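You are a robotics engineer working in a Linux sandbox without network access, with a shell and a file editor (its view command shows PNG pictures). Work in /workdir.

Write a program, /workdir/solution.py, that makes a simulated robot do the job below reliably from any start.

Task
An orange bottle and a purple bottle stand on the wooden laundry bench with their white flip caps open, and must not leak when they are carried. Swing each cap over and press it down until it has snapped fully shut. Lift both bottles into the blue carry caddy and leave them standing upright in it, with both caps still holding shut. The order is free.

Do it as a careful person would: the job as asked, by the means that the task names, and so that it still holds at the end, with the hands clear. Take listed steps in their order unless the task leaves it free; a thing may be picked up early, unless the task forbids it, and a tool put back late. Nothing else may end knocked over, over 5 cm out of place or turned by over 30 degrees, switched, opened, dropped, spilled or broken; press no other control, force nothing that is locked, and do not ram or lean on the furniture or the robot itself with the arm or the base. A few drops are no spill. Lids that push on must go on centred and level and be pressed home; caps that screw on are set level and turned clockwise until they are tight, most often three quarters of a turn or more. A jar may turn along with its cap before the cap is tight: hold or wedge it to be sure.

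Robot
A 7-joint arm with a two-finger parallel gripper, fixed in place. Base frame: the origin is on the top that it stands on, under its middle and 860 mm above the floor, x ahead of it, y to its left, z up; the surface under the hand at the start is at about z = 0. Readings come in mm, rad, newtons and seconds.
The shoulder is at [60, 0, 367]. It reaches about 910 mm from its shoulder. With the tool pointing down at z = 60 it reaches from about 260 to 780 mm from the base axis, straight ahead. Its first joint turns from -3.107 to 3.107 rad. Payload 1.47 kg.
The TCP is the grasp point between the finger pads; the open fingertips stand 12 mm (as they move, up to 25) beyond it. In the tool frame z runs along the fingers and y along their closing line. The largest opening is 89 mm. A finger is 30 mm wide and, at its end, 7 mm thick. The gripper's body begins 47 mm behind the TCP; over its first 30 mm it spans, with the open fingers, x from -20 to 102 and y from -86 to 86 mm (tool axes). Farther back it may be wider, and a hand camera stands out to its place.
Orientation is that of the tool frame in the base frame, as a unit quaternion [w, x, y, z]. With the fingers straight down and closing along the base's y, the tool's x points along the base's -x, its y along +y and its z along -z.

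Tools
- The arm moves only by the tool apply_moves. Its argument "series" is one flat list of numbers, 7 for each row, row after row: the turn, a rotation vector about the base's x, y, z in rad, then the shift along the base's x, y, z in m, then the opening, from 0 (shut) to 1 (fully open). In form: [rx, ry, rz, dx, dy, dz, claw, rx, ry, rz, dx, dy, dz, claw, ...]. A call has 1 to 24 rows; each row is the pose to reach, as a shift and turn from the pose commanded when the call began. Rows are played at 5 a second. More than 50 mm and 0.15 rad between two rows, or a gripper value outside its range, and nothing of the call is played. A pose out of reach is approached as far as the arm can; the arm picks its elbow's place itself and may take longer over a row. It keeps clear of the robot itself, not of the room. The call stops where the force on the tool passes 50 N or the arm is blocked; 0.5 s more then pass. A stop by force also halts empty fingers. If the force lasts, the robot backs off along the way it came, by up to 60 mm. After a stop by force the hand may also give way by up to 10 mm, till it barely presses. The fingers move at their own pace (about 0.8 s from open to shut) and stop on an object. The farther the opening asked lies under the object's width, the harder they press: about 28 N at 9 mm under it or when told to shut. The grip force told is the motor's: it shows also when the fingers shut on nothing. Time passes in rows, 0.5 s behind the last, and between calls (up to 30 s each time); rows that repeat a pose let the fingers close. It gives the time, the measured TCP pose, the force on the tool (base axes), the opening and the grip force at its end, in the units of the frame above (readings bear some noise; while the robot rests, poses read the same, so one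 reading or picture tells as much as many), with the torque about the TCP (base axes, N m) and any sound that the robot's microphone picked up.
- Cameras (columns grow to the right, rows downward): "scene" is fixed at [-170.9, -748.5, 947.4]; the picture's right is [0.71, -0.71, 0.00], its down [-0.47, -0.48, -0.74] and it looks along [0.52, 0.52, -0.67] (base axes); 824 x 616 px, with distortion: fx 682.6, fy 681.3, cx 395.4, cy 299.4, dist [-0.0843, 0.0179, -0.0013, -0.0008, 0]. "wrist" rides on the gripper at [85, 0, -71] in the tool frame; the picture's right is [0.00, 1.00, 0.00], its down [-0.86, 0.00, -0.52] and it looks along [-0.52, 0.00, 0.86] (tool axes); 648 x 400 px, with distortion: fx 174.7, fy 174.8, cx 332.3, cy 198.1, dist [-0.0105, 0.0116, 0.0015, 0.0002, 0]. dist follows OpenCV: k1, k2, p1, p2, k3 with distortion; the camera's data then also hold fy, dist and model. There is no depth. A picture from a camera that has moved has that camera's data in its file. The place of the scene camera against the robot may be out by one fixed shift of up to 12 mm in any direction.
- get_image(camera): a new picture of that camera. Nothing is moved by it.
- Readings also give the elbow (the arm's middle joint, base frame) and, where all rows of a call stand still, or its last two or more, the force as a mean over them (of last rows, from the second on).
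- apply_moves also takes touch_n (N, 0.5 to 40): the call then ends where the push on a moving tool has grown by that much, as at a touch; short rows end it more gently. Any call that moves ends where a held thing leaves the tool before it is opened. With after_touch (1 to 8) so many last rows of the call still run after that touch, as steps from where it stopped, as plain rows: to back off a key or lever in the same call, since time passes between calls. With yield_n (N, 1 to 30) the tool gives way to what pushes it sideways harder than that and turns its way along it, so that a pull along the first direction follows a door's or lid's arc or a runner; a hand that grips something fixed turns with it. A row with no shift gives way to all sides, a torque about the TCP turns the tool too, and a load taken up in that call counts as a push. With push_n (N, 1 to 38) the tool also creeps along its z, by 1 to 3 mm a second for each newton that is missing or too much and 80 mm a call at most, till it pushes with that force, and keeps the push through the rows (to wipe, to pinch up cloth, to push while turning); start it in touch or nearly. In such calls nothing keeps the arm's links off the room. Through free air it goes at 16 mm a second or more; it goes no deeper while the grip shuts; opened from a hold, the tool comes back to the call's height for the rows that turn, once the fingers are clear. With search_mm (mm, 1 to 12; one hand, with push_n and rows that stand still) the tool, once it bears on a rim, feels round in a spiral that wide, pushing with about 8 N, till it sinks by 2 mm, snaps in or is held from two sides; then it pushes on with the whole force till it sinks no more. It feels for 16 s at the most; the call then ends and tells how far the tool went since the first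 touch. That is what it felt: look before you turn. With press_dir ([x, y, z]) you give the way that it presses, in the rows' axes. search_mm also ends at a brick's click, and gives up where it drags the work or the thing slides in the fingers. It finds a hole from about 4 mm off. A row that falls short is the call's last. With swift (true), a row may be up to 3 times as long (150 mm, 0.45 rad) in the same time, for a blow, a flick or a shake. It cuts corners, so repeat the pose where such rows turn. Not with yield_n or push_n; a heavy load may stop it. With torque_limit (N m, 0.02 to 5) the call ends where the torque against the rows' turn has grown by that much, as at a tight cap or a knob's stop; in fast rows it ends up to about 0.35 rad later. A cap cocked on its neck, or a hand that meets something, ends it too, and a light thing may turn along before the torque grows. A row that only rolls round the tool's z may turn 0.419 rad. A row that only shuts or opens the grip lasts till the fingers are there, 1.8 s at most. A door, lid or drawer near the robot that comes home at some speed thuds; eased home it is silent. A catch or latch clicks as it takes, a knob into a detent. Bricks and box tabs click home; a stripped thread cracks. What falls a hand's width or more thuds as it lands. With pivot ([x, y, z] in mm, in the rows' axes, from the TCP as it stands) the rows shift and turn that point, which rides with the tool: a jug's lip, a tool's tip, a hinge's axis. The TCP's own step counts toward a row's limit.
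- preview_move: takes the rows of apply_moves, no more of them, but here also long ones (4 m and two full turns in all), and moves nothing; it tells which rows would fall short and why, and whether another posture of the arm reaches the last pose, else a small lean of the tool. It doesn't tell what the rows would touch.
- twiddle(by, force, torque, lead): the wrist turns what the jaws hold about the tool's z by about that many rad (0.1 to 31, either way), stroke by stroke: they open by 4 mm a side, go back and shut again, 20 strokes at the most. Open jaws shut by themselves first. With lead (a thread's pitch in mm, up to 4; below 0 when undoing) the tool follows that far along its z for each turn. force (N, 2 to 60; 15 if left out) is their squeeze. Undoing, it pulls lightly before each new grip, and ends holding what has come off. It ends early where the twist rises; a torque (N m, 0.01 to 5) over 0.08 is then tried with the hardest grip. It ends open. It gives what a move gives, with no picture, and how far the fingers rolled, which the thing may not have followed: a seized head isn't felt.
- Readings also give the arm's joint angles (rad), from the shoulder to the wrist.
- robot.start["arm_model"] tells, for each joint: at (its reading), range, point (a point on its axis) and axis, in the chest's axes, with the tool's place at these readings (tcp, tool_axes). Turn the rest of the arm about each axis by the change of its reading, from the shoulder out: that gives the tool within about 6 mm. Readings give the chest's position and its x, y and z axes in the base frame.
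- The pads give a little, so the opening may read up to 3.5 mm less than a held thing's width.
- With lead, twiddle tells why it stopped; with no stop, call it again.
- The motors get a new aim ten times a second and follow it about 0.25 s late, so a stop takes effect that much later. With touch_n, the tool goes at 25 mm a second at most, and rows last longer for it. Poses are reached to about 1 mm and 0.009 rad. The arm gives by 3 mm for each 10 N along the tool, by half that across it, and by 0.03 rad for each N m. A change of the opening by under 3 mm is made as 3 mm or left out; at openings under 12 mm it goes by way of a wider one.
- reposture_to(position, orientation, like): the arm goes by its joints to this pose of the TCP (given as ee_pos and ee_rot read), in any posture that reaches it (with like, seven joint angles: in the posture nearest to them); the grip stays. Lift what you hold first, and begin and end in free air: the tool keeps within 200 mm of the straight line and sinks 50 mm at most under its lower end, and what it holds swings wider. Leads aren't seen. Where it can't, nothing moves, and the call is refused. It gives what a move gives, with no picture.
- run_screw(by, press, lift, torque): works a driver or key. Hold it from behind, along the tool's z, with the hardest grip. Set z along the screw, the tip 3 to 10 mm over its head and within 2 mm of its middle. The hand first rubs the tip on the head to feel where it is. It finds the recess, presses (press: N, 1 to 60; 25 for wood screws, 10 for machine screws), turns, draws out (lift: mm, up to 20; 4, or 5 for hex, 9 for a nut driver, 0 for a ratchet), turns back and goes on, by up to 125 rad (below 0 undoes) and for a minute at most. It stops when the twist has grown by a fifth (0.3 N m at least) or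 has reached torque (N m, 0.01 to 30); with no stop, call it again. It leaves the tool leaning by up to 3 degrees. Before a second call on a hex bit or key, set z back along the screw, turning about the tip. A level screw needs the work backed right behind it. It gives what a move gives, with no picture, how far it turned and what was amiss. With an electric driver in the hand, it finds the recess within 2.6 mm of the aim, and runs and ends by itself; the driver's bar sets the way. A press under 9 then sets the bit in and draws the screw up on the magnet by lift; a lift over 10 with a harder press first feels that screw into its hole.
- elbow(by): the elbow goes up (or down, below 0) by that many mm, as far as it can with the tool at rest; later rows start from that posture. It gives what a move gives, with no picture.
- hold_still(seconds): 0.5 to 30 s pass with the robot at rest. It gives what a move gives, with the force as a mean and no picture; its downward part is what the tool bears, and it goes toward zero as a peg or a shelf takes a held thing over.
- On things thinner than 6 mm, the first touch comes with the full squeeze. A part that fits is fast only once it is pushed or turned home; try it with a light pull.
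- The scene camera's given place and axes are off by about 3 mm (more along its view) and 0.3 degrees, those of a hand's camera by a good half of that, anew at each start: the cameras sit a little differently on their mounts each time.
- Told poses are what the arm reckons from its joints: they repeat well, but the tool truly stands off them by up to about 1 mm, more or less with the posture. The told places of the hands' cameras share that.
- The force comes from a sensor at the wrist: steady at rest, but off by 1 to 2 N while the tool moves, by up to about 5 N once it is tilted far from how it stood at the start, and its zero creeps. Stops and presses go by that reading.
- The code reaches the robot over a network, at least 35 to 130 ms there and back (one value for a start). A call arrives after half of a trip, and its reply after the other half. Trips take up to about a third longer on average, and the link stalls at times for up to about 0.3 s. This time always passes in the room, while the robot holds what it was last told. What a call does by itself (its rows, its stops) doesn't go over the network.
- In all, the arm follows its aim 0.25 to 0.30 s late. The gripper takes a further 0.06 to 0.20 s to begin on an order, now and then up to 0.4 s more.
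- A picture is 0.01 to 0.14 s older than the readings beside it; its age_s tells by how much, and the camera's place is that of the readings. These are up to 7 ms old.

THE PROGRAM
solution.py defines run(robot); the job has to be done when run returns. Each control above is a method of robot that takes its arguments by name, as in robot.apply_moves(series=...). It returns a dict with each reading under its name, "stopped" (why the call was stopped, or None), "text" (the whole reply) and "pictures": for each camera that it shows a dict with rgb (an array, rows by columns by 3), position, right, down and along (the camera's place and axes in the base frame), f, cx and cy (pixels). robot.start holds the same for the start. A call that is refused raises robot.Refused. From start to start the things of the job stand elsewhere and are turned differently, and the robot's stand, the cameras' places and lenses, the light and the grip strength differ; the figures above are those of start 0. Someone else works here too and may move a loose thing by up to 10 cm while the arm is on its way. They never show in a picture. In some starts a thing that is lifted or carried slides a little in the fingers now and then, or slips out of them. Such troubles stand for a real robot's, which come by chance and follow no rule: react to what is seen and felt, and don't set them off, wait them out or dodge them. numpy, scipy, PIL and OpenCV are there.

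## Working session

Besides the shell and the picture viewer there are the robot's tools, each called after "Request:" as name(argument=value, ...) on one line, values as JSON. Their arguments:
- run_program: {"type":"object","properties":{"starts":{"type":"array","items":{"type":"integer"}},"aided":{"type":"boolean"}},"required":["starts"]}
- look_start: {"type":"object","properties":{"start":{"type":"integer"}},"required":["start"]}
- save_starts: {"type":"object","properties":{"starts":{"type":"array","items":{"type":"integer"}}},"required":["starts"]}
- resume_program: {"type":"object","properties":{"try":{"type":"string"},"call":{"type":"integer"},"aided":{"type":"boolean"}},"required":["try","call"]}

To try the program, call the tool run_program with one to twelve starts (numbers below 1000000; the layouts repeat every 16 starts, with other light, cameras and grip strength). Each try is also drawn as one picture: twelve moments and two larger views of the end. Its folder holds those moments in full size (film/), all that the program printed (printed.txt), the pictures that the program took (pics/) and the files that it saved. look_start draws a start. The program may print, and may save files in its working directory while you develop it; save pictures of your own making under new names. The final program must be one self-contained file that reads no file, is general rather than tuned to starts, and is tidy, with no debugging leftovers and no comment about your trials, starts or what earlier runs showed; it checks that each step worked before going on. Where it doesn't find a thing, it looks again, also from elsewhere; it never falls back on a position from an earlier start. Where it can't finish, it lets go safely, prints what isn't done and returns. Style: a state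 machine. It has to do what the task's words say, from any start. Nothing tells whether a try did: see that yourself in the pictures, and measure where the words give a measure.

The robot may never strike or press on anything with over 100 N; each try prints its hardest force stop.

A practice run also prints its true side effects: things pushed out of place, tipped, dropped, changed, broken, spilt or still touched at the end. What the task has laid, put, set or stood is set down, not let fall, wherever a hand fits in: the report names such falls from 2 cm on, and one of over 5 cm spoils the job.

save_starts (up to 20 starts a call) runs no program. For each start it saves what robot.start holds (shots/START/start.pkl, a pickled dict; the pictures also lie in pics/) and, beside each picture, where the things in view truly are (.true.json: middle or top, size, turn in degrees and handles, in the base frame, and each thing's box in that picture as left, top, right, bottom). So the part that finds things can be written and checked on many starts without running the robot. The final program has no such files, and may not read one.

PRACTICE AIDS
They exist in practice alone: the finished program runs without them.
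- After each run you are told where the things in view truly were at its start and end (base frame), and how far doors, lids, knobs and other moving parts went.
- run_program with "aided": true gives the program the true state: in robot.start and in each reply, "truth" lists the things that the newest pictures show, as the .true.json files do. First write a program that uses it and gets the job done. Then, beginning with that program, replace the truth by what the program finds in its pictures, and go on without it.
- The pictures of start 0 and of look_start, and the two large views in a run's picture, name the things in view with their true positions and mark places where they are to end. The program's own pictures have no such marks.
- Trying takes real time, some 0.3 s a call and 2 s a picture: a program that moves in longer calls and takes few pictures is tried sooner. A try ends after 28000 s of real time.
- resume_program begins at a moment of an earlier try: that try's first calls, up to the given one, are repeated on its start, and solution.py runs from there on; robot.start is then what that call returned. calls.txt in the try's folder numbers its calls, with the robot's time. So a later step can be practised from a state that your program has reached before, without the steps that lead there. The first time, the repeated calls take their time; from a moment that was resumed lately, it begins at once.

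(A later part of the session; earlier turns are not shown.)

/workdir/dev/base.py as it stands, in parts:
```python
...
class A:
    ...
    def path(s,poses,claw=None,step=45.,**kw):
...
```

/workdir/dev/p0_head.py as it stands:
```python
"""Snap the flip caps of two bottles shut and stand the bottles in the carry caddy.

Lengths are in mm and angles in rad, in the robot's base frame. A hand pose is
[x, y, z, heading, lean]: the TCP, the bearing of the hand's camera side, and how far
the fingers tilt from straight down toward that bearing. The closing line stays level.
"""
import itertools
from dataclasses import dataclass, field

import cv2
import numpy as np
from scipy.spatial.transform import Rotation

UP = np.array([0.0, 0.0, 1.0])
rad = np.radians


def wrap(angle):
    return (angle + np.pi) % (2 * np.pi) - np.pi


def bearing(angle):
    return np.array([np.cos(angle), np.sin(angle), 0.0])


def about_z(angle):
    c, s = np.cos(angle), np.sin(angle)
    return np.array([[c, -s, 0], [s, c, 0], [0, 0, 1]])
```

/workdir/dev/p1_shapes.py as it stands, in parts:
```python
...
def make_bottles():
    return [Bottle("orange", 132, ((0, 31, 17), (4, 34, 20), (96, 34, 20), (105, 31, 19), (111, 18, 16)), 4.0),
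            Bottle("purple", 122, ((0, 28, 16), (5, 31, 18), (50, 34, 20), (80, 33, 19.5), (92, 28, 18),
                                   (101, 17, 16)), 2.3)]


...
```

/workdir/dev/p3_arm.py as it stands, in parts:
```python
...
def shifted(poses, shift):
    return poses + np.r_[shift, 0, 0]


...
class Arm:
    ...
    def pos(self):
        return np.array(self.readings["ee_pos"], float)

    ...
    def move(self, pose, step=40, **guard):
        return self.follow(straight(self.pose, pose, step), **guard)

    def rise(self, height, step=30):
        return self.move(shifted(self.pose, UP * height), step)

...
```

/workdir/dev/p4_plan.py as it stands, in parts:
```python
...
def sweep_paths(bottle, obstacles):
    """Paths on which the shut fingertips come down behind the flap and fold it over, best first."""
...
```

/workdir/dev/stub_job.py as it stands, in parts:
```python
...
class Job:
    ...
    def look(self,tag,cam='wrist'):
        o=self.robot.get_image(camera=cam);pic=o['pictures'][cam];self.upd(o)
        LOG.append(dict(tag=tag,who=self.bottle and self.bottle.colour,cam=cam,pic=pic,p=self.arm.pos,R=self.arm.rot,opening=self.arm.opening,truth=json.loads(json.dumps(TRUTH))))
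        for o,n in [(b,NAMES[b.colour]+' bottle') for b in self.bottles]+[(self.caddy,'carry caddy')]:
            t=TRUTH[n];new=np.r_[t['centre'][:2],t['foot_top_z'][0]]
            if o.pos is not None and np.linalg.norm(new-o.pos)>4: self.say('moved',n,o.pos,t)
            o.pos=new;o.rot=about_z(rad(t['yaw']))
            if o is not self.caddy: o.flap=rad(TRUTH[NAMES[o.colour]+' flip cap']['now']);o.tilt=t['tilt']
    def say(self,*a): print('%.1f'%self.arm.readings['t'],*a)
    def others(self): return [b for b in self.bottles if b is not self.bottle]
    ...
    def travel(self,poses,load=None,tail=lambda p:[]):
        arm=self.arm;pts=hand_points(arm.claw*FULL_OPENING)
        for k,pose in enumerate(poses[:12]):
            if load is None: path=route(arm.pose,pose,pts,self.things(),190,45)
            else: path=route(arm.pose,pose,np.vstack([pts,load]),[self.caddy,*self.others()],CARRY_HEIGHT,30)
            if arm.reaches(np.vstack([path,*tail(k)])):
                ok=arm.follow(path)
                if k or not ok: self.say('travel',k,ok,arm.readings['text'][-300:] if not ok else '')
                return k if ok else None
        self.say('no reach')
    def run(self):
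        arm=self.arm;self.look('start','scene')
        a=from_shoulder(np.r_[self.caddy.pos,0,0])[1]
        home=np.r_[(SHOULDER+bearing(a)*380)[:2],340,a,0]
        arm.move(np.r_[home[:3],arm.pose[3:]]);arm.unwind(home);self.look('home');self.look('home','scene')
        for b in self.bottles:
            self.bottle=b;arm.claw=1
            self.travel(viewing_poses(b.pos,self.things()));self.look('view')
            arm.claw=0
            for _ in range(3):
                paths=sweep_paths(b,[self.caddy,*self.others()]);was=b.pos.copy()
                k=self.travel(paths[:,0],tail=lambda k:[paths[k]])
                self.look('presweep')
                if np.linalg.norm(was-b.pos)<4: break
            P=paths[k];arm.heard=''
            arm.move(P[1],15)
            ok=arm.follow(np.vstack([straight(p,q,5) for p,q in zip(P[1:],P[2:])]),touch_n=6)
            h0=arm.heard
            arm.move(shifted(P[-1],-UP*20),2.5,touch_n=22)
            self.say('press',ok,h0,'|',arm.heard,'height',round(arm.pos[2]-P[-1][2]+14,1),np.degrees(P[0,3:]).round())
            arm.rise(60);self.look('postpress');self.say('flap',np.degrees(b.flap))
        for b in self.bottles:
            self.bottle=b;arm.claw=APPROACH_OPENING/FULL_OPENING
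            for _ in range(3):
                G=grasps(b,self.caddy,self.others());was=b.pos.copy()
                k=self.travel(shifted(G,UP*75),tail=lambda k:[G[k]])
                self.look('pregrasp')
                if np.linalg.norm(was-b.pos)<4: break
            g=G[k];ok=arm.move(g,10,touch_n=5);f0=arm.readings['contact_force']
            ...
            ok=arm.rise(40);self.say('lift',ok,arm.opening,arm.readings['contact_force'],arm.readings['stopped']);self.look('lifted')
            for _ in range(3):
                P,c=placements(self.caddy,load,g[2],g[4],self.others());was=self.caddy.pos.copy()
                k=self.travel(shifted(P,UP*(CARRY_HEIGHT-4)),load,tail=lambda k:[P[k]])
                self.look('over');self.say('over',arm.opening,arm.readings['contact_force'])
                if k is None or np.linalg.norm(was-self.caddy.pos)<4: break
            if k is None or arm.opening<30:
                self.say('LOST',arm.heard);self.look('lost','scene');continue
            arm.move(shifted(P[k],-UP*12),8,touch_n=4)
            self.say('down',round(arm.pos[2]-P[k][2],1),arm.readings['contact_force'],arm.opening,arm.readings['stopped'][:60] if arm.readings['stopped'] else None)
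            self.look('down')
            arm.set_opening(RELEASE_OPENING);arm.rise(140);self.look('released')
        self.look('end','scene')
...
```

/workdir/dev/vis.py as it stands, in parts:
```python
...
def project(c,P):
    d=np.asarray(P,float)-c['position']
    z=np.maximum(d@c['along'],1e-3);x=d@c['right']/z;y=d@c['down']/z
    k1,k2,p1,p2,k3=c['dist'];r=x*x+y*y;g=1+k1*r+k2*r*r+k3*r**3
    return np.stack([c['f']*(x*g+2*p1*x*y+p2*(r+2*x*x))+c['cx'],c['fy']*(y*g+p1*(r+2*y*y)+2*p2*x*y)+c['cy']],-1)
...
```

View /workdir/runs/005_start5/film.png

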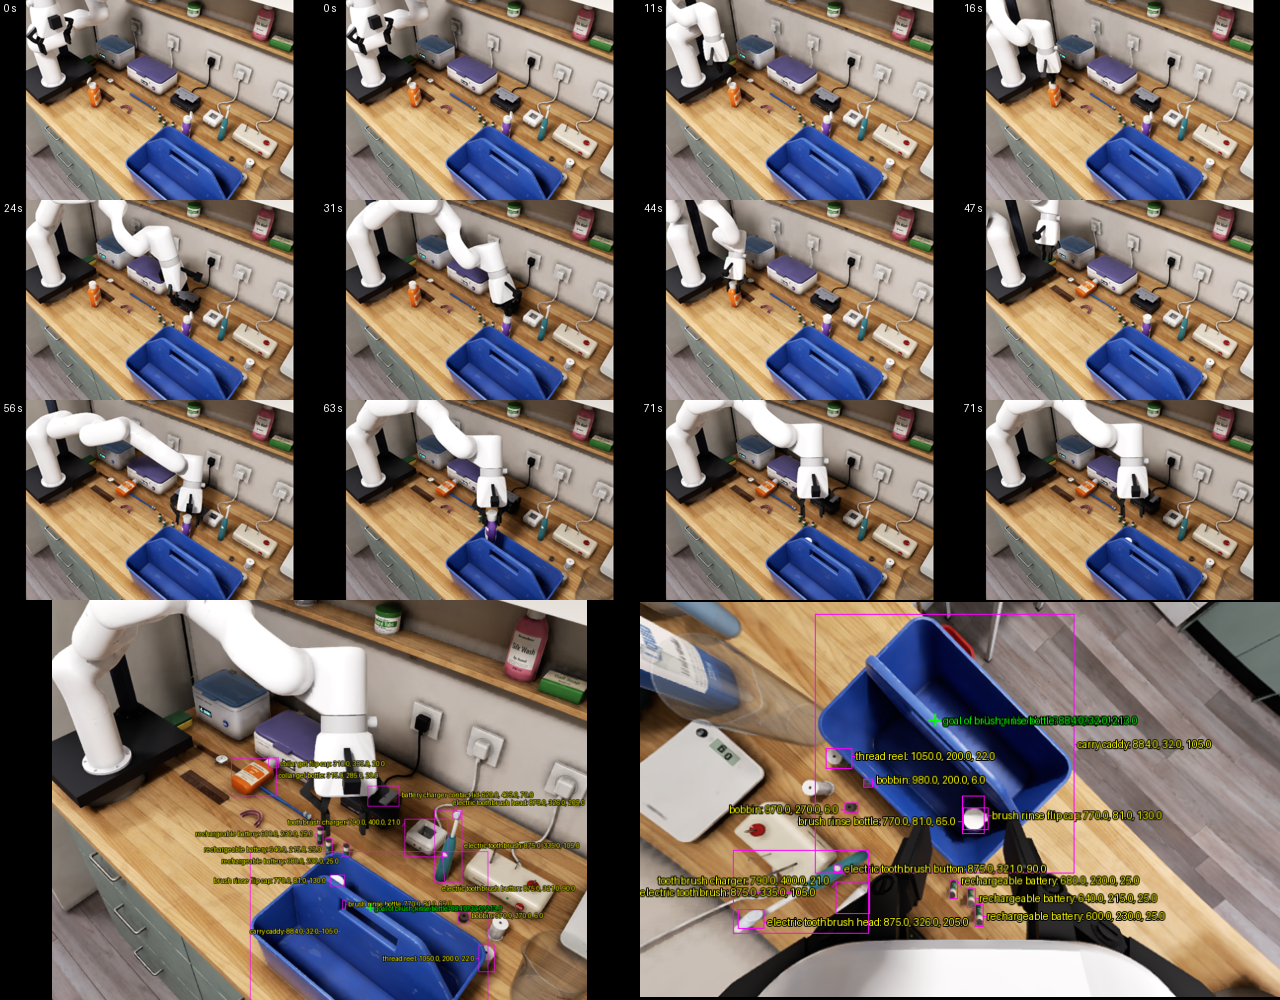

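```bash
cd /workdir; cat > dev/sheet.py <<'E'
import cv2,numpy as np,pickle,sys
L=pickle.load(open(f'/workdir/runs/{sys.argv[1]}/log.pkl','rb'))
tags=sys.argv[2].split(',')
W=[l for l in L if l['tag'] in tags and l['cam']=='wrist']
ims=[]
for l in W:
    im=l['pic']['rgb'][:340,100:560,::-1].copy();cv2.putText(im,f"{l['tag']} {l['who']}",(5,20),0,.6,(0,255,0),2);ims.append(im)
while len(ims)%4: ims.append(ims[0]*0)
cv2.imwrite('/tmp/w.png',np.vstack([np.hstack(ims[i:i+4]) for i in range(0,len(ims),4)]))
E
python3 dev/sheet.py 005_start5 view,presweep,postpress,pregrasp,lifted,over,down,released
```

```text
(no output)
```

View /tmp/w.png

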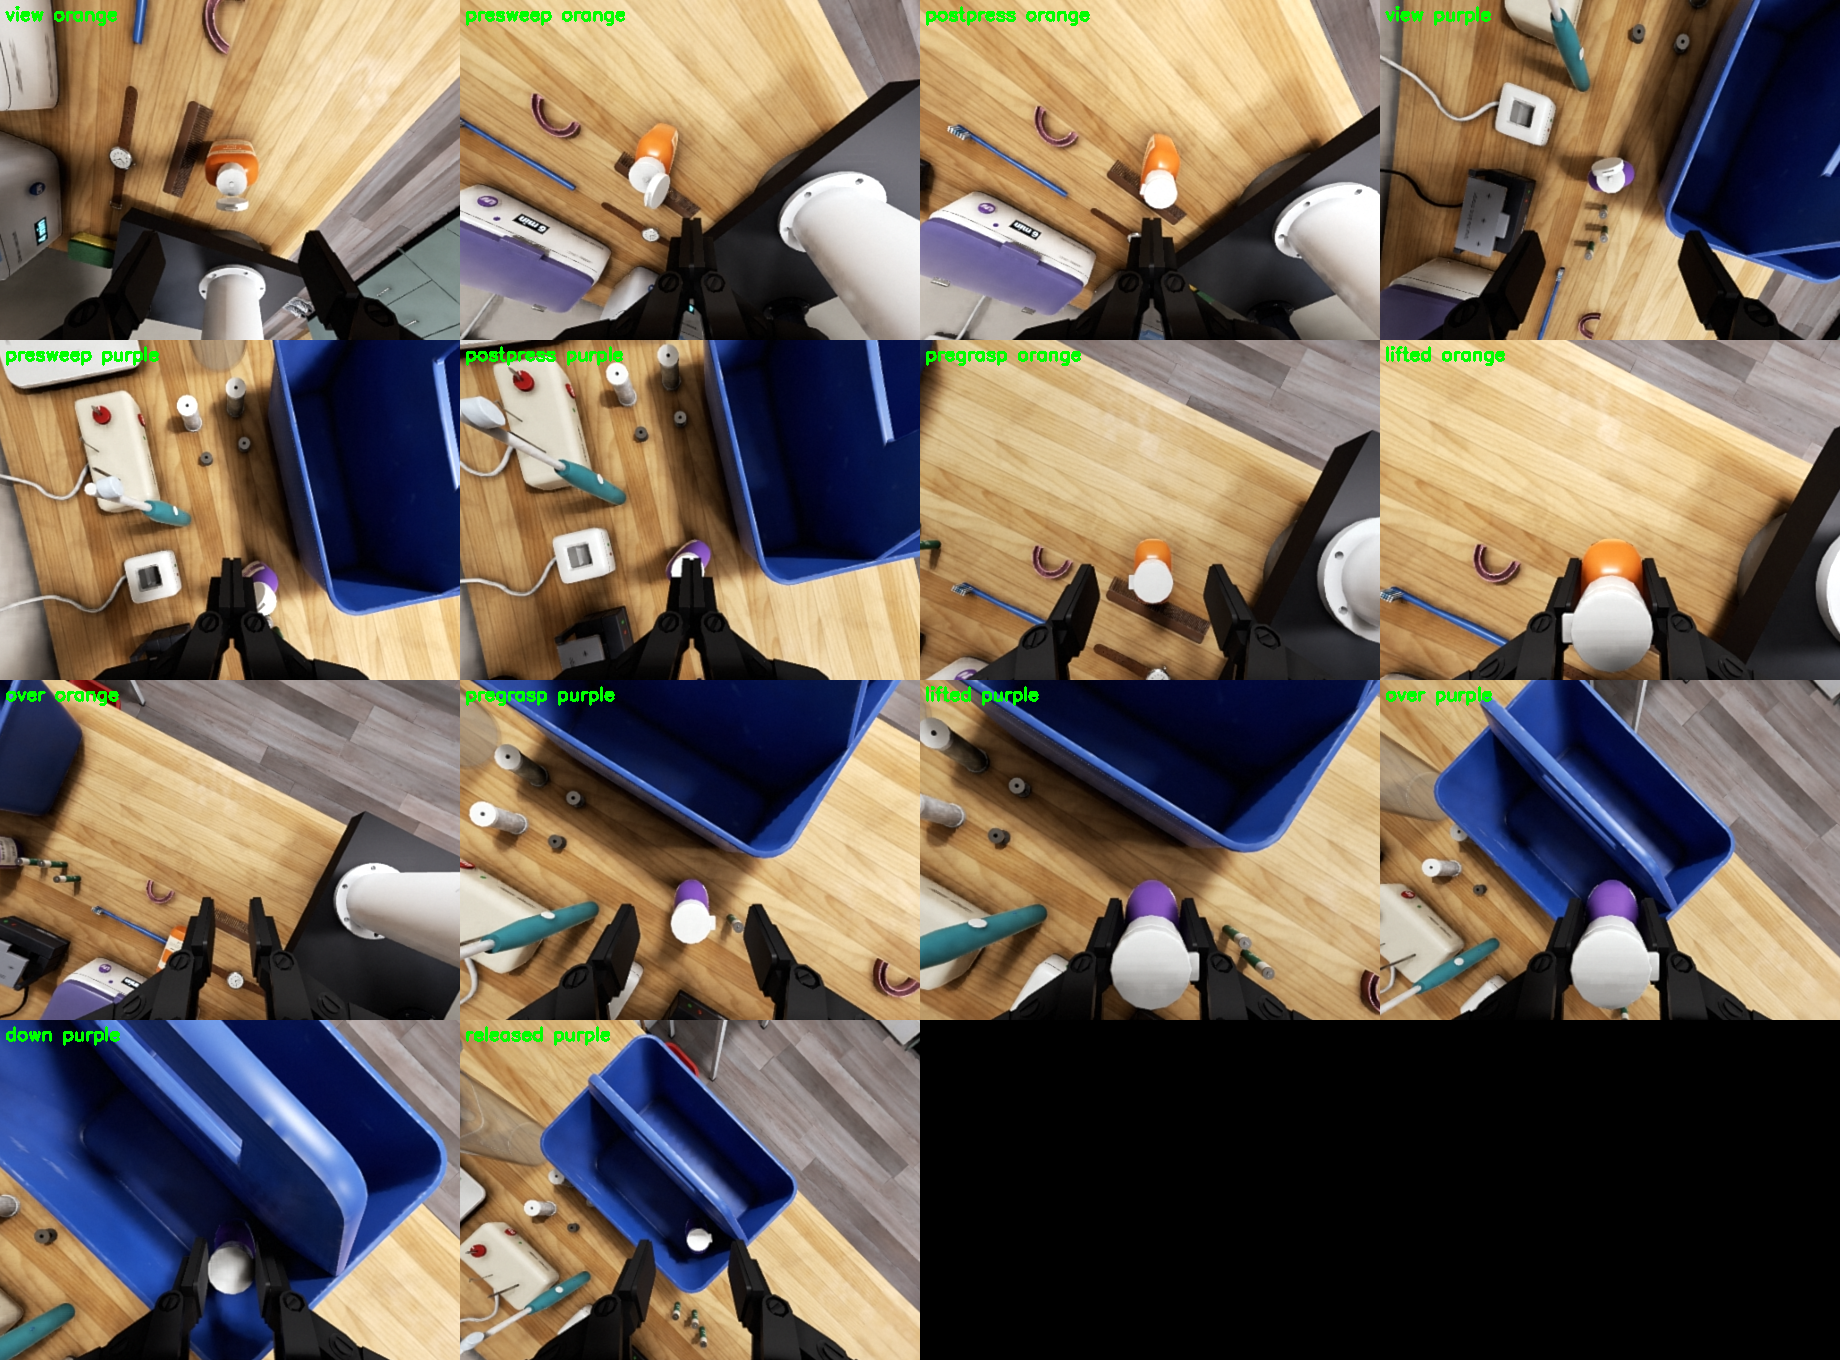

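```bash
cd /workdir; python3 - <<'E'
s=open('dev/stub_job.py').read()
s=s.replace("def say(self,*a): print('%.1f'%self.arm.readings['t'],*a)","def say(self,*a): print('%.1f'%self.arm.readings['t'],*a,file=open('log.txt','a'))")
s=s.replace("if o.pos is not None and np.linalg.norm(new-o.pos)>4: self.say('moved',n,o.pos,t)","if o.pos is not None and np.linalg.norm(new-o.pos)>4 and (tag not in('lifted','over','down') or o is not self.bottle): self.say('moved',tag,n,o.pos,t['centre'],t['yaw'],t['tilt'])")
s=s.replace("""            arm.claw=0
            for _ in range(3):
                paths=sweep_paths(b,[self.caddy,*self.others()]);was=b.pos.copy()
                k=self.travel(paths[:,0],tail=lambda k:[paths[k]])""","""            for _ in range(3):
                paths=sweep_paths(b,[self.caddy,*self.others()]);was=b.pos.copy()
                H=paths[:,0].copy();H[:,:3]=b.pos+UP*(b.height+80)
                k=self.travel(H,tail=lambda k:[paths[k]])""")
s=s.replace("arm.move(P[1],15)","arm.claw=0;arm.move(P[0],12);arm.move(P[1],15)")
s=s.replace("arm.rise(60);self.look","arm.rise(20);arm.claw=1;arm.move(H[k],8);self.look")
s=s.replace("arm.move(shifted(P[k],-UP*12),8,touch_n=4)","arm.move(shifted(P[k],UP*65),25);arm.move(shifted(P[k],-UP*12),8,touch_n=4)")
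s=s.replace("arm.readings['text'][-300:] if not ok else ''","arm.readings['stopped'] if not ok else ''")
open('dev/stub_job.py','w').write(s)
E
cat dev/p0_head.py dev/p1_shapes.py dev/p3_arm.py dev/p4_plan.py dev/stub_job.py > solution.py
```

```text
(no output)
```

Request:
run_program(starts=[0,1,2,4,7,9,11,13], aided=true)

```text
start 0: the program ran to its end; ended at 88 s after 67 calls; force stops 0; side effects: none; picture: runs/006_start0/film.png
truly, at the start (base frame, mm): collar gel flip cap middle [170.0, -202.0, 149.0], turned to 70.0 degrees (shut 0.0, open 150.0); brush rinse flip cap middle [309.0, -326.0, 139.0], turned to 70.0 degrees (shut 0.0, open 150.0); collar gel bottle middle [175.0, -187.0, 66.0], turned 163.0 degrees; carry caddy middle [498.0, -508.0, 105.0], turned -35.0 degrees; brush rinse bottle middle [324.0, -329.0, 61.0], turned 78.0 degrees; guard tabs jar middle [658.0, 177.0, 418.0], turned -35.0 degrees; wall cupboard left cupboard right door middle [363.0, 119.0, 921.0], turned to 0.0 degrees (shut 0.0, open 92.0)
truly, at the end (base frame, mm): collar gel flip cap middle [377.0, -492.0, 140.0], turned to -0.0 degrees (shut 0.0, open 150.0); brush rinse flip cap middle [452.0, -407.0, 130.0], turned to -0.0 degrees (shut 0.0, open 150.0); collar gel bottle middle [377.0, -492.0, 70.0], turned 85.0 degrees; carry caddy middle [498.0, -508.0, 105.0], turned -35.0 degrees; brush rinse bottle middle [452.0, -407.0, 65.0], turned 55.0 degrees; rechargeable battery middle [537.0, -212.0, 25.0], turned -45.0 degrees; rechargeable battery middle [499.0, -194.0, 25.0], turned -45.0 degrees; electric toothbrush head middle [743.0, -282.0, 205.0], turned to -0.0 degrees (shut 0.0, open 360.0); rechargeable battery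 middle [481.0, -155.0, 25.0], turned -45.0 degrees; bobbin middle [728.0, -445.0, 6.0], turned -45.0 degrees; electric toothbrush middle [750.0, -275.0, 105.0], turned -45.0 degrees; bobbin middle [771.0, -389.0, 6.0], turned -45.0 degrees; thread reel middle [778.0, -495.0, 22.0], turned -45.0 degrees; toothbrush charger middle [735.0, -169.0, 21.0], turned -45.0 degrees; battery charger contact lid middle [619.0, -45.0, 70.0], turned to -0.0 degrees (shut 0.0, open 160.0); thread reel middle [827.0, -431.0, 22.0], turned -45.0 degrees
truly, parts that move: collar gel flip cap turns from 0 (shut) to 150 (open) degrees: 70 at the start, -0 to 70 on the way, -0 at the end; brush rinse flip cap turns from 0 (shut) to 150 (open) degrees: 70 at the start, 0 to 70 on the way, -0 at the end; wall cupboard left cupboard right door turns from 0 (shut) to 92 (open) degrees: 0 at the start, 0 to 0 on the way, 0 at the end; ultraviolet steriliser start button slides from 0 (shut) to 3 (open) mm: -0 at the start, -0 to -0 on the way, -0 at the end; laundry bench left top drawer slides from 0 (shut) to 390 (open) mm: 0 at the start, 0 to 0 on the way, 0 at the end; electric toothbrush head turns from 0 (shut) to 360 (open) degrees: -0 at the start, -0 to -0 on the way, -0 at the end; battery charger contact lid turns from 0 (shut) to 160 (open) degrees: -0 at the start, -0 to -0 on the way, -0 at the end; electric toothbrush button slides from 0 (shut) to 3 (open) mm: -0 at the start, -0 to -0 on the way, -0 at the end

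start 1: the program ran to its end; ended at 88 s after 66 calls; force stops 0; side effects: none; picture: runs/006_start1/film.png
truly, at the start (base frame, mm): collar gel flip cap middle [369.0, 147.0, 149.0], turned to 70.0 degrees (shut 0.0, open 150.0); brush rinse flip cap middle [294.0, -92.0, 139.0], turned to 70.0 degrees (shut 0.0, open 150.0); collar gel bottle middle [365.0, 162.0, 66.0], turned -166.0 degrees; carry caddy middle [704.0, 18.0, 105.0], turned 179.0 degrees; brush rinse bottle middle [280.0, -99.0, 61.0], turned -63.0 degrees
truly, at the end (base frame, mm): collar gel flip cap middle [581.0, 72.0, 140.0], turned to -0.0 degrees (shut 0.0, open 150.0); brush rinse flip cap middle [596.0, -40.0, 130.0], turned to -0.0 degrees (shut 0.0, open 150.0); collar gel bottle middle [581.0, 72.0, 70.0], turned -80.0 degrees; carry caddy middle [703.0, 17.0, 105.0], turned 180.0 degrees; brush rinse bottle middle [596.0, -40.0, 65.0], turned -60.0 degrees; rechargeable battery middle [490.0, 215.0, 25.0], turned 0.0 degrees; rechargeable battery middle [530.0, 230.0, 25.0], turned 0.0 degrees; rechargeable battery middle [450.0, 230.0, 25.0], turned 0.0 degrees; electric toothbrush head middle [725.0, 326.0, 205.0], turned to -0.0 degrees (shut 0.0, open 360.0); electric toothbrush button middle [725.0, 321.0, 90.0], slid to -0.0 (shut 0.0, open 3.0); electric toothbrush middle [725.0, 335.0, 105.0], turned 0.0 degrees
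truly, parts that move: collar gel flip cap turns from 0 (shut) to 150 (open) degrees: 70 at the start, 0 to 70 on the way, -0 at the end; brush rinse flip cap turns from 0 (shut) to 150 (open) degrees: 70 at the start, 0 to 70 on the way, -0 at the end; electric toothbrush head turns from 0 (shut) to 360 (open) degrees: -0 at the start, -0 to -0 on the way, -0 at the end; ultraviolet steriliser start button slides from 0 (shut) to 3 (open) mm: -0 at the start, -0 to -0 on the way, -0 at the end; battery charger contact lid turns from 0 (shut) to 160 (open) degrees: -0 at the start, -0 to -0 on the way, -0 at the end; ultraviolet steriliser lid turns from 0 (shut) to 100 (open) degrees: -0 at the start, -0 to -0 on the way, -0 at the end; electric toothbrush button slides from 0 (shut) to 3 (open) mm: -0 at the start, -0 to -0 on the way, -0 at the end; laundry bench middle top drawer slides from 0 (shut) to 390 (open) mm: 0 at the start, 0 to 0 on the way, 0 at the end

start 2: the program ran to its end; ended at 97 s after 69 calls; force stops 0; side effects: none; picture: runs/006_start2/film.png
truly, at the start (base frame, mm): collar gel flip cap middle [455.0, 172.0, 149.0], turned to 70.0 degrees (shut 0.0, open 150.0); brush rinse flip cap middle [455.0, -13.0, 139.0], turned to 70.0 degrees (shut 0.0, open 150.0); collar gel bottle middle [440.0, 168.0, 66.0], turned -74.0 degrees; carry caddy middle [760.0, 5.0, 105.0], turned 0.0 degrees; brush rinse bottle middle [469.0, -6.0, 61.0], turned 117.0 degrees
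truly, at the end (base frame, mm): collar gel flip cap middle [651.0, -52.0, 140.0], turned to -0.0 degrees (shut 0.0, open 150.0); brush rinse flip cap middle [652.0, 62.0, 130.0], turned to -0.0 degrees (shut 0.0, open 150.0); collar gel bottle middle [651.0, -52.0, 70.0], turned 120.0 degrees; carry caddy middle [760.0, 5.0, 105.0], turned 0.0 degrees; brush rinse bottle middle [652.0, 62.0, 65.0], turned -120.0 degrees; electric toothbrush head middle [725.0, 326.0, 205.0], turned to -0.0 degrees (shut 0.0, open 360.0); rechargeable battery middle [530.0, 230.0, 25.0], turned 0.0 degrees; electric toothbrush button middle [725.0, 321.0, 90.0], slid to -0.0 (shut 0.0, open 3.0); rechargeable battery middle [490.0, 215.0, 25.0], turned 0.0 degrees; electric toothbrush middle [725.0, 335.0, 105.0], turned 0.0 degrees; rechargeable battery middle [450.0, 230.0, 25.0], turned 0.0 degrees; bobbin middle [820.0, 270.0, 6.0], turned 0.0 degrees; thread reel middle [900.0, 200.0, 22.0], turned 0.0 degrees; thread reel middle [890.0, 280.0, 22.0], turned 0.0 degrees; toothbrush charger middle [640.0, 400.0, 21.0], turned 0.0 degrees; battery charger contact lid middle [470.0, 405.0, 70.0], turned to -0.0 degrees (shut 0.0, open 160.0)
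truly, parts that move: collar gel flip cap turns from 0 (shut) to 150 (open) degrees: 70 at the start, 0 to 70 on the way, -0 at the end; brush rinse flip cap turns from 0 (shut) to 150 (open) degrees: 70 at the start, 0 to 70 on the way, -0 at the end; battery charger contact lid turns from 0 (shut) to 160 (open) degrees: -0 at the start, -0 to -0 on the way, -0 at the end; ultraviolet steriliser start button slides from 0 (shut) to 3 (open) mm: -0 at the start, -0 to -0 on the way, -0 at the end; electric toothbrush head turns from 0 (shut) to 360 (open) degrees: -0 at the start, -0 to -0 on the way, -0 at the end; electric toothbrush button slides from 0 (shut) to 3 (open) mm: -0 at the start, -0 to -0 on the way, -0 at the end; laundry bench middle top drawer slides from 0 (shut) to 390 (open) mm: 0 at the start, 0 to 0 on the way, 0 at the end

start 4: the program ran to its end; ended at 90 s after 67 calls; force stops 0; side effects: none; picture: runs/006_start4/film.png
truly, at the start (base frame, mm): collar gel flip cap middle [307.0, 84.0, 149.0], turned to 70.0 degrees (shut 0.0, open 150.0); brush rinse flip cap middle [384.0, -32.0, 139.0], turned to 70.0 degrees (shut 0.0, open 150.0); collar gel bottle middle [308.0, 69.0, 66.0], turned 2.0 degrees; carry caddy middle [806.0, -11.0, 105.0], turned -95.0 degrees; brush rinse bottle middle [394.0, -21.0, 61.0], turned 139.0 degrees; silver dip jar middle [220.0, 590.0, 418.0], turned 12.0 degrees; sonic fluid bottle middle [125.0, 590.0, 461.0], turned 3.0 degrees; lens fluid flip cap middle [50.0, 590.0, 506.0], turned to -0.0 degrees (shut 0.0, open 150.0); guard tabs jar middle [490.0, 590.0, 418.0], turned 10.0 degrees; lens fluid bottle middle [50.0, 590.0, 446.0], turned 3.0 degrees
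truly, at the end (base frame, mm): collar gel flip cap middle [740.0, -113.0, 140.0], turned to -0.0 degrees (shut 0.0, open 150.0); brush rinse flip cap middle [753.0, 103.0, 130.0], turned to -0.0 degrees (shut 0.0, open 150.0); collar gel bottle middle [740.0, -113.0, 70.0], turned -35.0 degrees; carry caddy middle [806.0, -11.0, 105.0], turned -95.0 degrees; brush rinse bottle middle [753.0, 103.0, 65.0], turned -155.0 degrees; rechargeable battery middle [680.0, 230.0, 25.0], turned 0.0 degrees; rechargeable battery middle [640.0, 215.0, 25.0], turned 0.0 degrees; electric toothbrush button middle [875.0, 321.0, 90.0], slid to -0.0 (shut 0.0, open 3.0); rechargeable battery middle [600.0, 230.0, 25.0], turned 0.0 degrees; electric toothbrush middle [875.0, 335.0, 105.0], turned 0.0 degrees; bobbin middle [980.0, 200.0, 6.0], turned 0.0 degrees; bobbin middle [970.0, 270.0, 6.0], turned 0.0 degrees; battery charger contact lid middle [620.0, 405.0, 70.0], turned to -0.0 degrees (shut 0.0, open 160.0); toothbrush charger middle [790.0, 400.0, 21.0], turned 0.0 degrees; thread reel middle [1050.0, 200.0, 22.0], turned 0.0 degrees; battery charger middle [620.0, 402.0, 36.0], turned 0.0 degrees
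truly, parts that move: collar gel flip cap turns from 0 (shut) to 150 (open) degrees: 70 at the start, 0 to 70 on the way, -0 at the end; brush rinse flip cap turns from 0 (shut) to 150 (open) degrees: 70 at the start, 0 to 70 on the way, -0 at the end; lens fluid flip cap turns from 0 (shut) to 150 (open) degrees: -0 at the start, -0 to -0 on the way, -0 at the end; ultraviolet steriliser start button slides from 0 (shut) to 3 (open) mm: -0 at the start, -0 to -0 on the way, -0 at the end; ultraviolet steriliser lid turns from 0 (shut) to 100 (open) degrees: -0 at the start, -0 to -0 on the way, -0 at the end; ultrasonic cleaner start button slides from 0 (shut) to 3 (open) mm: -0 at the start, -0 to -0 on the way, -0 at the end; laundry bench left top drawer slides from 0 (shut) to 390 (open) mm: 0 at the start, 0 to 0 on the way, 0 at the end; ultrasonic cleaner lid turns from 0 (shut) to 100 (open) degrees: -0 at the start, -0 to -0 on the way, -0 at the end

start 7: the program ran to its end; ended at 94 s after 71 calls; force stops 0; side effects: none; picture: runs/006_start7/film.png
truly, at the start (base frame, mm): collar gel flip cap middle [229.0, 92.0, 149.0], turned to 70.0 degrees (shut 0.0, open 150.0); brush rinse flip cap middle [502.0, 9.0, 139.0], turned to 70.0 degrees (shut 0.0, open 150.0); collar gel bottle middle [233.0, 77.0, 66.0], turned 15.0 degrees; carry caddy middle [891.0, -40.0, 105.0], turned 3.0 degrees; brush rinse bottle middle [489.0, 1.0, 61.0], turned -60.0 degrees
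truly, at the end (base frame, mm): collar gel flip cap middle [780.0, 12.0, 140.0], turned to -0.0 degrees (shut 0.0, open 150.0); brush rinse flip cap middle [786.0, -103.0, 130.0], turned to -0.0 degrees (shut 0.0, open 150.0); collar gel bottle middle [780.0, 12.0, 70.0], turned 122.0 degrees; carry caddy middle [891.0, -40.0, 105.0], turned 3.0 degrees; brush rinse bottle middle [786.0, -103.0, 65.0], turned -132.0 degrees; bobbin middle [930.0, 200.0, 6.0], turned 0.0 degrees; rechargeable battery middle [630.0, 230.0, 25.0], turned 0.0 degrees; thread reel middle [1000.0, 200.0, 22.0], turned 0.0 degrees; electric toothbrush head middle [825.0, 326.0, 205.0], turned to -0.0 degrees (shut 0.0, open 360.0); rechargeable battery middle [590.0, 215.0, 25.0], turned 0.0 degrees
truly, parts that move: collar gel flip cap turns from 0 (shut) to 150 (open) degrees: 70 at the start, 0 to 70 on the way, -0 at the end; brush rinse flip cap turns from 0 (shut) to 150 (open) degrees: 70 at the start, -0 to 70 on the way, -0 at the end; ultrasonic cleaner start button slides from 0 (shut) to 3 (open) mm: -0 at the start, -0 to -0 on the way, -0 at the end; ultraviolet steriliser start button slides from 0 (shut) to 3 (open) mm: -0 at the start, -0 to -0 on the way, -0 at the end; ultraviolet steriliser lid turns from 0 (shut) to 100 (open) degrees: -0 at the start, -0 to -0 on the way, -0 at the end; ultrasonic cleaner lid turns from 0 (shut) to 100 (open) degrees: -0 at the start, -0 to -0 on the way, -0 at the end; laundry bench left top drawer slides from 0 (shut) to 390 (open) mm: 0 at the start, 0 to 0 on the way, 0 at the end; battery charger contact lid turns from 0 (shut) to 160 (open) degrees: -0 at the start, -0 to -0 on the way, -0 at the end

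start 9: the program ran to its end; ended at 99 s after 69 calls; force stops 0; side effects: none; picture: runs/006_start9/film.png
truly, at the start (base frame, mm): collar gel flip cap middle [127.0, -217.0, 149.0], turned to 70.0 degrees (shut 0.0, open 150.0); brush rinse flip cap middle [185.0, -307.0, 139.0], turned to 70.0 degrees (shut 0.0, open 150.0); collar gel bottle middle [127.0, -202.0, 66.0], turned -180.0 degrees; carry caddy middle [512.0, -502.0, 105.0], turned 128.0 degrees; brush rinse bottle middle [195.0, -319.0, 61.0], turned 40.0 degrees
truly, at the end (base frame, mm): brush rinse flip cap middle [401.0, -452.0, 130.0], turned to -0.0 degrees (shut 0.0, open 150.0); carry caddy middle [512.0, -502.0, 105.0], turned 128.0 degrees; brush rinse bottle middle [401.0, -452.0, 65.0], turned 68.0 degrees; rechargeable battery middle [534.0, -230.0, 25.0], turned -45.0 degrees; rechargeable battery middle [516.0, -191.0, 25.0], turned -45.0 degrees; electric toothbrush head middle [778.0, -318.0, 205.0], turned to -0.0 degrees (shut 0.0, open 360.0); electric toothbrush button middle [775.0, -321.0, 90.0], slid to -0.0 (shut 0.0, open 3.0); mouth guard middle [353.0, -99.0, 5.0], turned -45.0 degrees; electric toothbrush middle [785.0, -311.0, 105.0], turned -45.0 degrees
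truly, parts that move: collar gel flip cap turns from 0 (shut) to 150 (open) degrees: 70 at the start, 0 to 70 on the way, -0 at the end; brush rinse flip cap turns from 0 (shut) to 150 (open) degrees: 70 at the start, 0 to 70 on the way, -0 at the end; laundry bench left top drawer slides from 0 (shut) to 390 (open) mm: 0 at the start, 0 to 0 on the way, 0 at the end; ultraviolet steriliser start button slides from 0 (shut) to 3 (open) mm: -0 at the start, -0 to -0 on the way, -0 at the end; electric toothbrush head turns from 0 (shut) to 360 (open) degrees: -0 at the start, -0 to -0 on the way, -0 at the end; electric toothbrush button slides from 0 (shut) to 3 (open) mm: -0 at the start, -0 to -0 on the way, -0 at the end; battery charger contact lid turns from 0 (shut) to 160 (open) degrees: -0 at the start, -0 to -0 on the way, -0 at the end; laundry bench middle top drawer slides from 0 (shut) to 390 (open) mm: 0 at the start, 0 to 0 on the way, 0 at the end

start 11: the program ran to its end; ended at 95 s after 67 calls; force stops 0; side effects: none; picture: runs/006_start11/film.png
truly, at the start (base frame, mm): collar gel flip cap middle [534.0, 107.0, 149.0], turned to 70.0 degrees (shut 0.0, open 150.0); brush rinse flip cap middle [602.0, -44.0, 139.0], turned to 70.0 degrees (shut 0.0, open 150.0); collar gel bottle middle [548.0, 102.0, 66.0], turned 72.0 degrees; carry caddy middle [860.0, 5.0, 105.0], turned 0.0 degrees; brush rinse bottle middle [611.0, -32.0, 61.0], turned 145.0 degrees; silver dip jar middle [170.0, 590.0, 418.0], turned 12.0 degrees; sonic fluid flip cap middle [75.0, 590.0, 536.0], turned to -0.0 degrees (shut 0.0, open 150.0); sonic fluid bottle middle [75.0, 590.0, 461.0], turned 3.0 degrees; lens fluid bottle middle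 [0.0, 590.0, 446.0], turned 3.0 degrees; guard tabs jar middle [440.0, 590.0, 418.0], turned 10.0 degrees; wall cupboard left cupboard right door middle [273.0, 341.0, 921.0], turned to 0.0 degrees (shut 0.0, open 92.0)
truly, at the end (base frame, mm): collar gel flip cap middle [753.0, -59.0, 140.0], turned to -0.0 degrees (shut 0.0, open 150.0); brush rinse flip cap middle [750.0, 70.0, 130.0], turned to -0.0 degrees (shut 0.0, open 150.0); collar gel bottle middle [753.0, -59.0, 70.0], turned 46.0 degrees; carry caddy middle [860.0, 5.0, 105.0], turned 0.0 degrees; brush rinse bottle middle [750.0, 70.0, 65.0], turned -60.0 degrees; electric toothbrush head middle [825.0, 326.0, 205.0], turned to -0.0 degrees (shut 0.0, open 360.0); rechargeable battery middle [630.0, 230.0, 25.0], turned 0.0 degrees; rechargeable battery middle [590.0, 215.0, 25.0], turned 0.0 degrees; bobbin middle [930.0, 200.0, 6.0], turned 0.0 degrees; electric toothbrush middle [825.0, 335.0, 105.0], turned 0.0 degrees; rechargeable battery middle [550.0, 230.0, 25.0], turned 0.0 degrees; bobbin middle [920.0, 270.0, 6.0], turned 0.0 degrees; thread reel middle [1000.0, 200.0, 22.0], turned 0.0 degrees; thread reel middle [990.0, 280.0, 22.0], turned 0.0 degrees; toothbrush charger middle [740.0, 400.0, 21.0], turned 0.0 degrees; battery charger contact lid middle [570.0, 405.0, 70.0], turned to -0.0 degrees (shut 0.0, open 160.0)
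truly, parts that move: collar gel flip cap turns from 0 (shut) to 150 (open) degrees: 70 at the start, 0 to 70 on the way, -0 at the end; brush rinse flip cap turns from 0 (shut) to 150 (open) degrees: 70 at the start, 0 to 70 on the way, -0 at the end; sonic fluid flip cap turns from 0 (shut) to 150 (open) degrees: -0 at the start, -0 to -0 on the way, -0 at the end; wall cupboard left cupboard right door turns from 0 (shut) to 92 (open) degrees: 0 at the start, 0 to 0 on the way, 0 at the end; battery charger contact lid turns from 0 (shut) to 160 (open) degrees: -0 at the start, -0 to -0 on the way, -0 at the end; ultraviolet steriliser start button slides from 0 (shut) to 3 (open) mm: -0 at the start, -0 to -0 on the way, -0 at the end; electric toothbrush head turns from 0 (shut) to 360 (open) degrees: -0 at the start, -0 to -0 on the way, -0 at the end; ultraviolet steriliser lid turns from 0 (shut) to 100 (open) degrees: -0 at the start, -0 to -0 on the way, -0 at the end

start 13: the program ran to its end; ended at 85 s after 69 calls; force stops 0; side effects: none; picture: runs/006_start13/film.png
truly, at the start (base frame, mm): collar gel flip cap middle [420.0, -59.0, 149.0], turned to 70.0 degrees (shut 0.0, open 150.0); brush rinse flip cap middle [326.0, 9.0, 139.0], turned to 70.0 degrees (shut 0.0, open 150.0); collar gel bottle middle [422.0, -44.0, 66.0], turned 172.0 degrees; carry caddy middle [901.0, -47.0, 105.0], turned -175.0 degrees; brush rinse bottle middle [317.0, 21.0, 61.0], turned -143.0 degrees
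truly, at the end (base frame, mm): collar gel flip cap middle [788.0, 5.0, 140.0], turned to -0.0 degrees (shut 0.0, open 150.0); brush rinse flip cap middle [786.0, -114.0, 130.0], turned to -0.0 degrees (shut 0.0, open 150.0); collar gel bottle middle [788.0, 5.0, 70.0], turned 141.0 degrees; carry caddy middle [901.0, -47.0, 105.0], turned -175.0 degrees; brush rinse bottle middle [786.0, -114.0, 65.0], turned 49.0 degrees; bobbin middle [930.0, 200.0, 6.0], turned 0.0 degrees; rechargeable battery middle [630.0, 230.0, 25.0], turned 0.0 degrees; thread reel middle [1000.0, 200.0, 22.0], turned 0.0 degrees; rechargeable battery middle [590.0, 215.0, 25.0], turned 0.0 degrees; electric toothbrush head middle [825.0, 326.0, 205.0], turned to -0.0 degrees (shut 0.0, open 360.0)
truly, parts that move: collar gel flip cap turns from 0 (shut) to 150 (open) degrees: 70 at the start, 0 to 70 on the way, -0 at the end; brush rinse flip cap turns from 0 (shut) to 150 (open) degrees: 70 at the start, 0 to 70 on the way, -0 at the end; ultraviolet steriliser start button slides from 0 (shut) to 3 (open) mm: -0 at the start, -0 to -0 on the way, -0 at the end; ultraviolet steriliser lid turns from 0 (shut) to 100 (open) degrees: -0 at the start, -0 to -0 on the way, -0 at the end; laundry bench left top drawer slides from 0 (shut) to 390 (open) mm: 0 at the start, 0 to 0 on the way, 0 at the end; electric toothbrush head turns from 0 (shut) to 360 (open) degrees: -0 at the start, -0 to -0 on the way, -0 at the end; electric toothbrush button slides from 0 (shut) to 3 (open) mm: -0 at the start, -0 to -0 on the way, -0 at the end; laundry bench middle top drawer slides from 0 (shut) to 390 (open) mm: 0 at the start, 0 to 0 on the way, 0 at the end
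```

```bash
cd /workdir; for d in runs/006_*; do echo == $d; grep -E 'press|moved|travel|LOST|down|reach' $d/log.txt | grep -v 'moved released' | sed -e 's/stopped in row.*as much//' -e 's/heard: //g' | cut -c1-130; done
```

```text
== runs/006_start0
19.9 press True  | click height 8.1 [343.   0.]
36.5 press True click | click height 8.5 [258.   0.]
61.2 down 0.4 [0.3, -0.5, -2.1] 40.1  
84.8 down 0.4 [0.0, 0.0, -2.6] 39.6  
== runs/006_start1
19.0 press True click | click height 8.5 [14.  0.]
36.2 press True click | click height 8.1 [-63.   0.]
58.5 down 64.1 [-0.2, -0.1, 0.2] 23.7 stopped in row 1: the held thing left the tool; the commande
84.7 down 0.2 [0.1, -0.1, -2.3] 39.6  
== runs/006_start11
22.8 press True click | click height 8.6 [72.  0.]
40.0 press True click | click height 8.9 [325.   0.]
64.3 down 0.5 [-0.2, -0.1, -2.0] 40.0  
91.9 down -1.0 [-0.4, 0.0, -1.5] 40.0  
== runs/006_start13
17.8 press True click | click height 8.1 [352.   0.]
32.6 press True click | click height 8.1 [37.  0.]
54.4 down -0.4 [-0.6, 0.8, -0.5] 40.2  
76.9 travel 2 True 
81.9 down 0.5 [-0.3, 1.2, -2.1] 39.8  
== runs/006_start2
20.7 press True click | click height 8.6 [106.   0.]
39.5 press True click | click height 8.7 [297.   0.]
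69.4 down 0.3 [0.1, -0.4, -2.2] 40.0  
93.9 down 0.2 [0.1, -0.6, -2.0] 40.0  
== runs/006_start4
20.5 press True click | click height 7.9 [2. 0.]
36.8 press True click | click height 8.0 [319.   0.]
61.7 down 0.1 [0.1, 0.3, -1.8] 39.9  
86.8 down -0.8 [-0.1, 0.3, -1.6] 39.9  
== runs/006_start7
23.7 press True click | click height 8.1 [15.  0.]
40.9 press True  | click height 7.8 [-60.   0.]
66.6 down -0.1 [0.1, -0.1, -2.0] 40.0  
73.5 travel 3 True 
91.1 down -0.5 [0.1, 0.0, -1.5] 40.0  
== runs/006_start9
21.5 press True click | click height 8.2 [0. 0.]
39.7 press True click | click height 8.6 [220.   0.]
68.3 down 0.5 [0.2, -0.5, -1.9] 40.0  
95.2 down -0.3 [0.0, 0.3, -2.4] 40.0  
```

```bash
cd /workdir; cat > dev/data.py <<'E'
import glob,pickle,numpy as np
from scipy.spatial.transform import Rotation
NAMES={'orange':'collar gel','purple':'brush rinse'}
def rz(a): return Rotation.from_euler('z',a,degrees=True).as_matrix()
def true_pose(T,colour):
    t=T[NAMES[colour]+' bottle'];c=np.array(t['centre']);h=t['size'][2];f=T.get(NAMES[colour]+' flip cap')
    if t['tilt']<8: R=rz(t['yaw'])
    else:
        x=-np.array(f['axis']);x/=np.linalg.norm(x);v=np.array(f['pivot'])-c;v-=x*(v@x)
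        v/=np.linalg.norm(v);z=Rotation.from_rotvec(x*np.arctan2(17,h/2)).apply(v);R=np.c_[x,np.cross(z,x),z]
    return c-R[:,2]*h/2,R,np.radians(f['now']) if f else 0
def logs(pat):
    for d in sorted(sum((glob.glob('/workdir/runs/'+p) for p in pat.split()),[])):
        try: L=pickle.load(open(d+'/log.pkl','rb'))
        except Exception: continue
        yield d.split('/')[-1],L
E
cat > /tmp/a.py <<'E'
import sys;sys.path.insert(0,'dev');from vis import project;from data import *
exec(''.join(open(f'dev/{n}.py').read() for n in ('p0_head','p1_shapes')))
B=make_bottles();S={k:[] for k in ('orange','purple','cap','blue','ring','inorange','inpurple')}
def fill(m,c,P,v): cv2.fillConvexPoly(m,np.round(cv2.convexHull(project(c,P).astype(np.float32))*16).astype(np.int32),v,8,4)
k=np.ones((3,3),np.uint8)
for d,L in logs('005* 006*'):
  W=[]
  for l in L:
    if l['cam']!='wrist' or l['tag'] not in('view','presweep','postpress','pregrasp','released'): continue
    c=l['pic'];im=cv2.GaussianBlur(c['rgb'].astype(np.float32),(0,0),.7);b=[x for x in B if x.colour==l['who']][0]
    lg=np.log(im+8);F=np.dstack([lg[...,0]-lg[...,1],lg[...,1]-lg[...,2],im.max(2)])
    p,R,fl=true_pose(l['truth'],b.colour);m=np.zeros(im.shape[:2],np.uint8)
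    fill(m,c,b.body@R.T+p,1);fill(m,c,b.collar@R.T+p,2)
    ring=(cv2.dilate(m,k,iterations=25)>0)&(cv2.dilate(m,k,iterations=3)==0)
    body=cv2.erode((m==1).astype(np.uint8),k,iterations=2)>0;cap=cv2.erode((m==2).astype(np.uint8),k,iterations=2)>0
    wood=(F[...,0]>.1)&(F[...,0]<.5)&(F[...,1]>.25)&(F[...,1]<1)&(F[...,2]>90);W.append(np.median(F[wood],0))
    if fl<.1: S[('in' if l['tag']=='released' else '')+b.colour].append(F[body])
    S['cap'].append(F[cap])
    if l['tag']!='released': S['ring'].append(F[ring])
    else: S['blue'].append(F[ring])
  print(d,np.mean(W,0).round(2),np.std(W,0).round(2))
out=[]
for n,v in S.items():
    v=np.vstack(v);H=np.histogram2d(v[:,1],v[:,0],bins=(460,460),range=((-2.3,2.3),(-2.3,2.3)))[0]
    H=np.log1p(H);im=cv2.applyColorMap((H/H.max()*255).astype(np.uint8),cv2.COLORMAP_INFERNO)
    for g in range(30,460,50): im[g,::4]=im[::4,g]=(90,90,90)
    im[230]=im[:,230]=(0,160,0);cv2.putText(im,n,(5,20),0,.7,(255,255,255),1);out.append(im)
out.append(out[0]*0)
cv2.imwrite('/tmp/w.png',np.vstack([np.hstack(out[:4]),np.hstack(out[4:])]))
E
python3 /tmp/a.py
```

```text
005_start10 [1.8000e-01 3.8000e-01 2.0529e+02] [ 0.02  0.02 11.91]
005_start5 [  0.23   0.41 190.43] [ 0.02  0.02 11.84]
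006_start0 [  0.22   0.49 184.62] [ 0.02  0.02 12.12]
006_start1 [  0.22   0.46 206.66] [0.03 0.03 9.68]
006_start11 [  0.3    0.44 167.74] [ 0.02  0.02 16.73]
006_start13 [  0.26   0.49 178.55] [0.01 0.03 8.42]
006_start2 [  0.25   0.46 211.82] [ 0.03  0.03 17.23]
006_start4 [  0.3    0.53 171.1 ] [2.000e-02 1.000e-02 1.047e+01]
006_start7 [  0.24   0.45 207.11] [ 0.02  0.03 11.84]
006_start9 [  0.31   0.53 185.18] [ 0.03  0.04 20.79]
```

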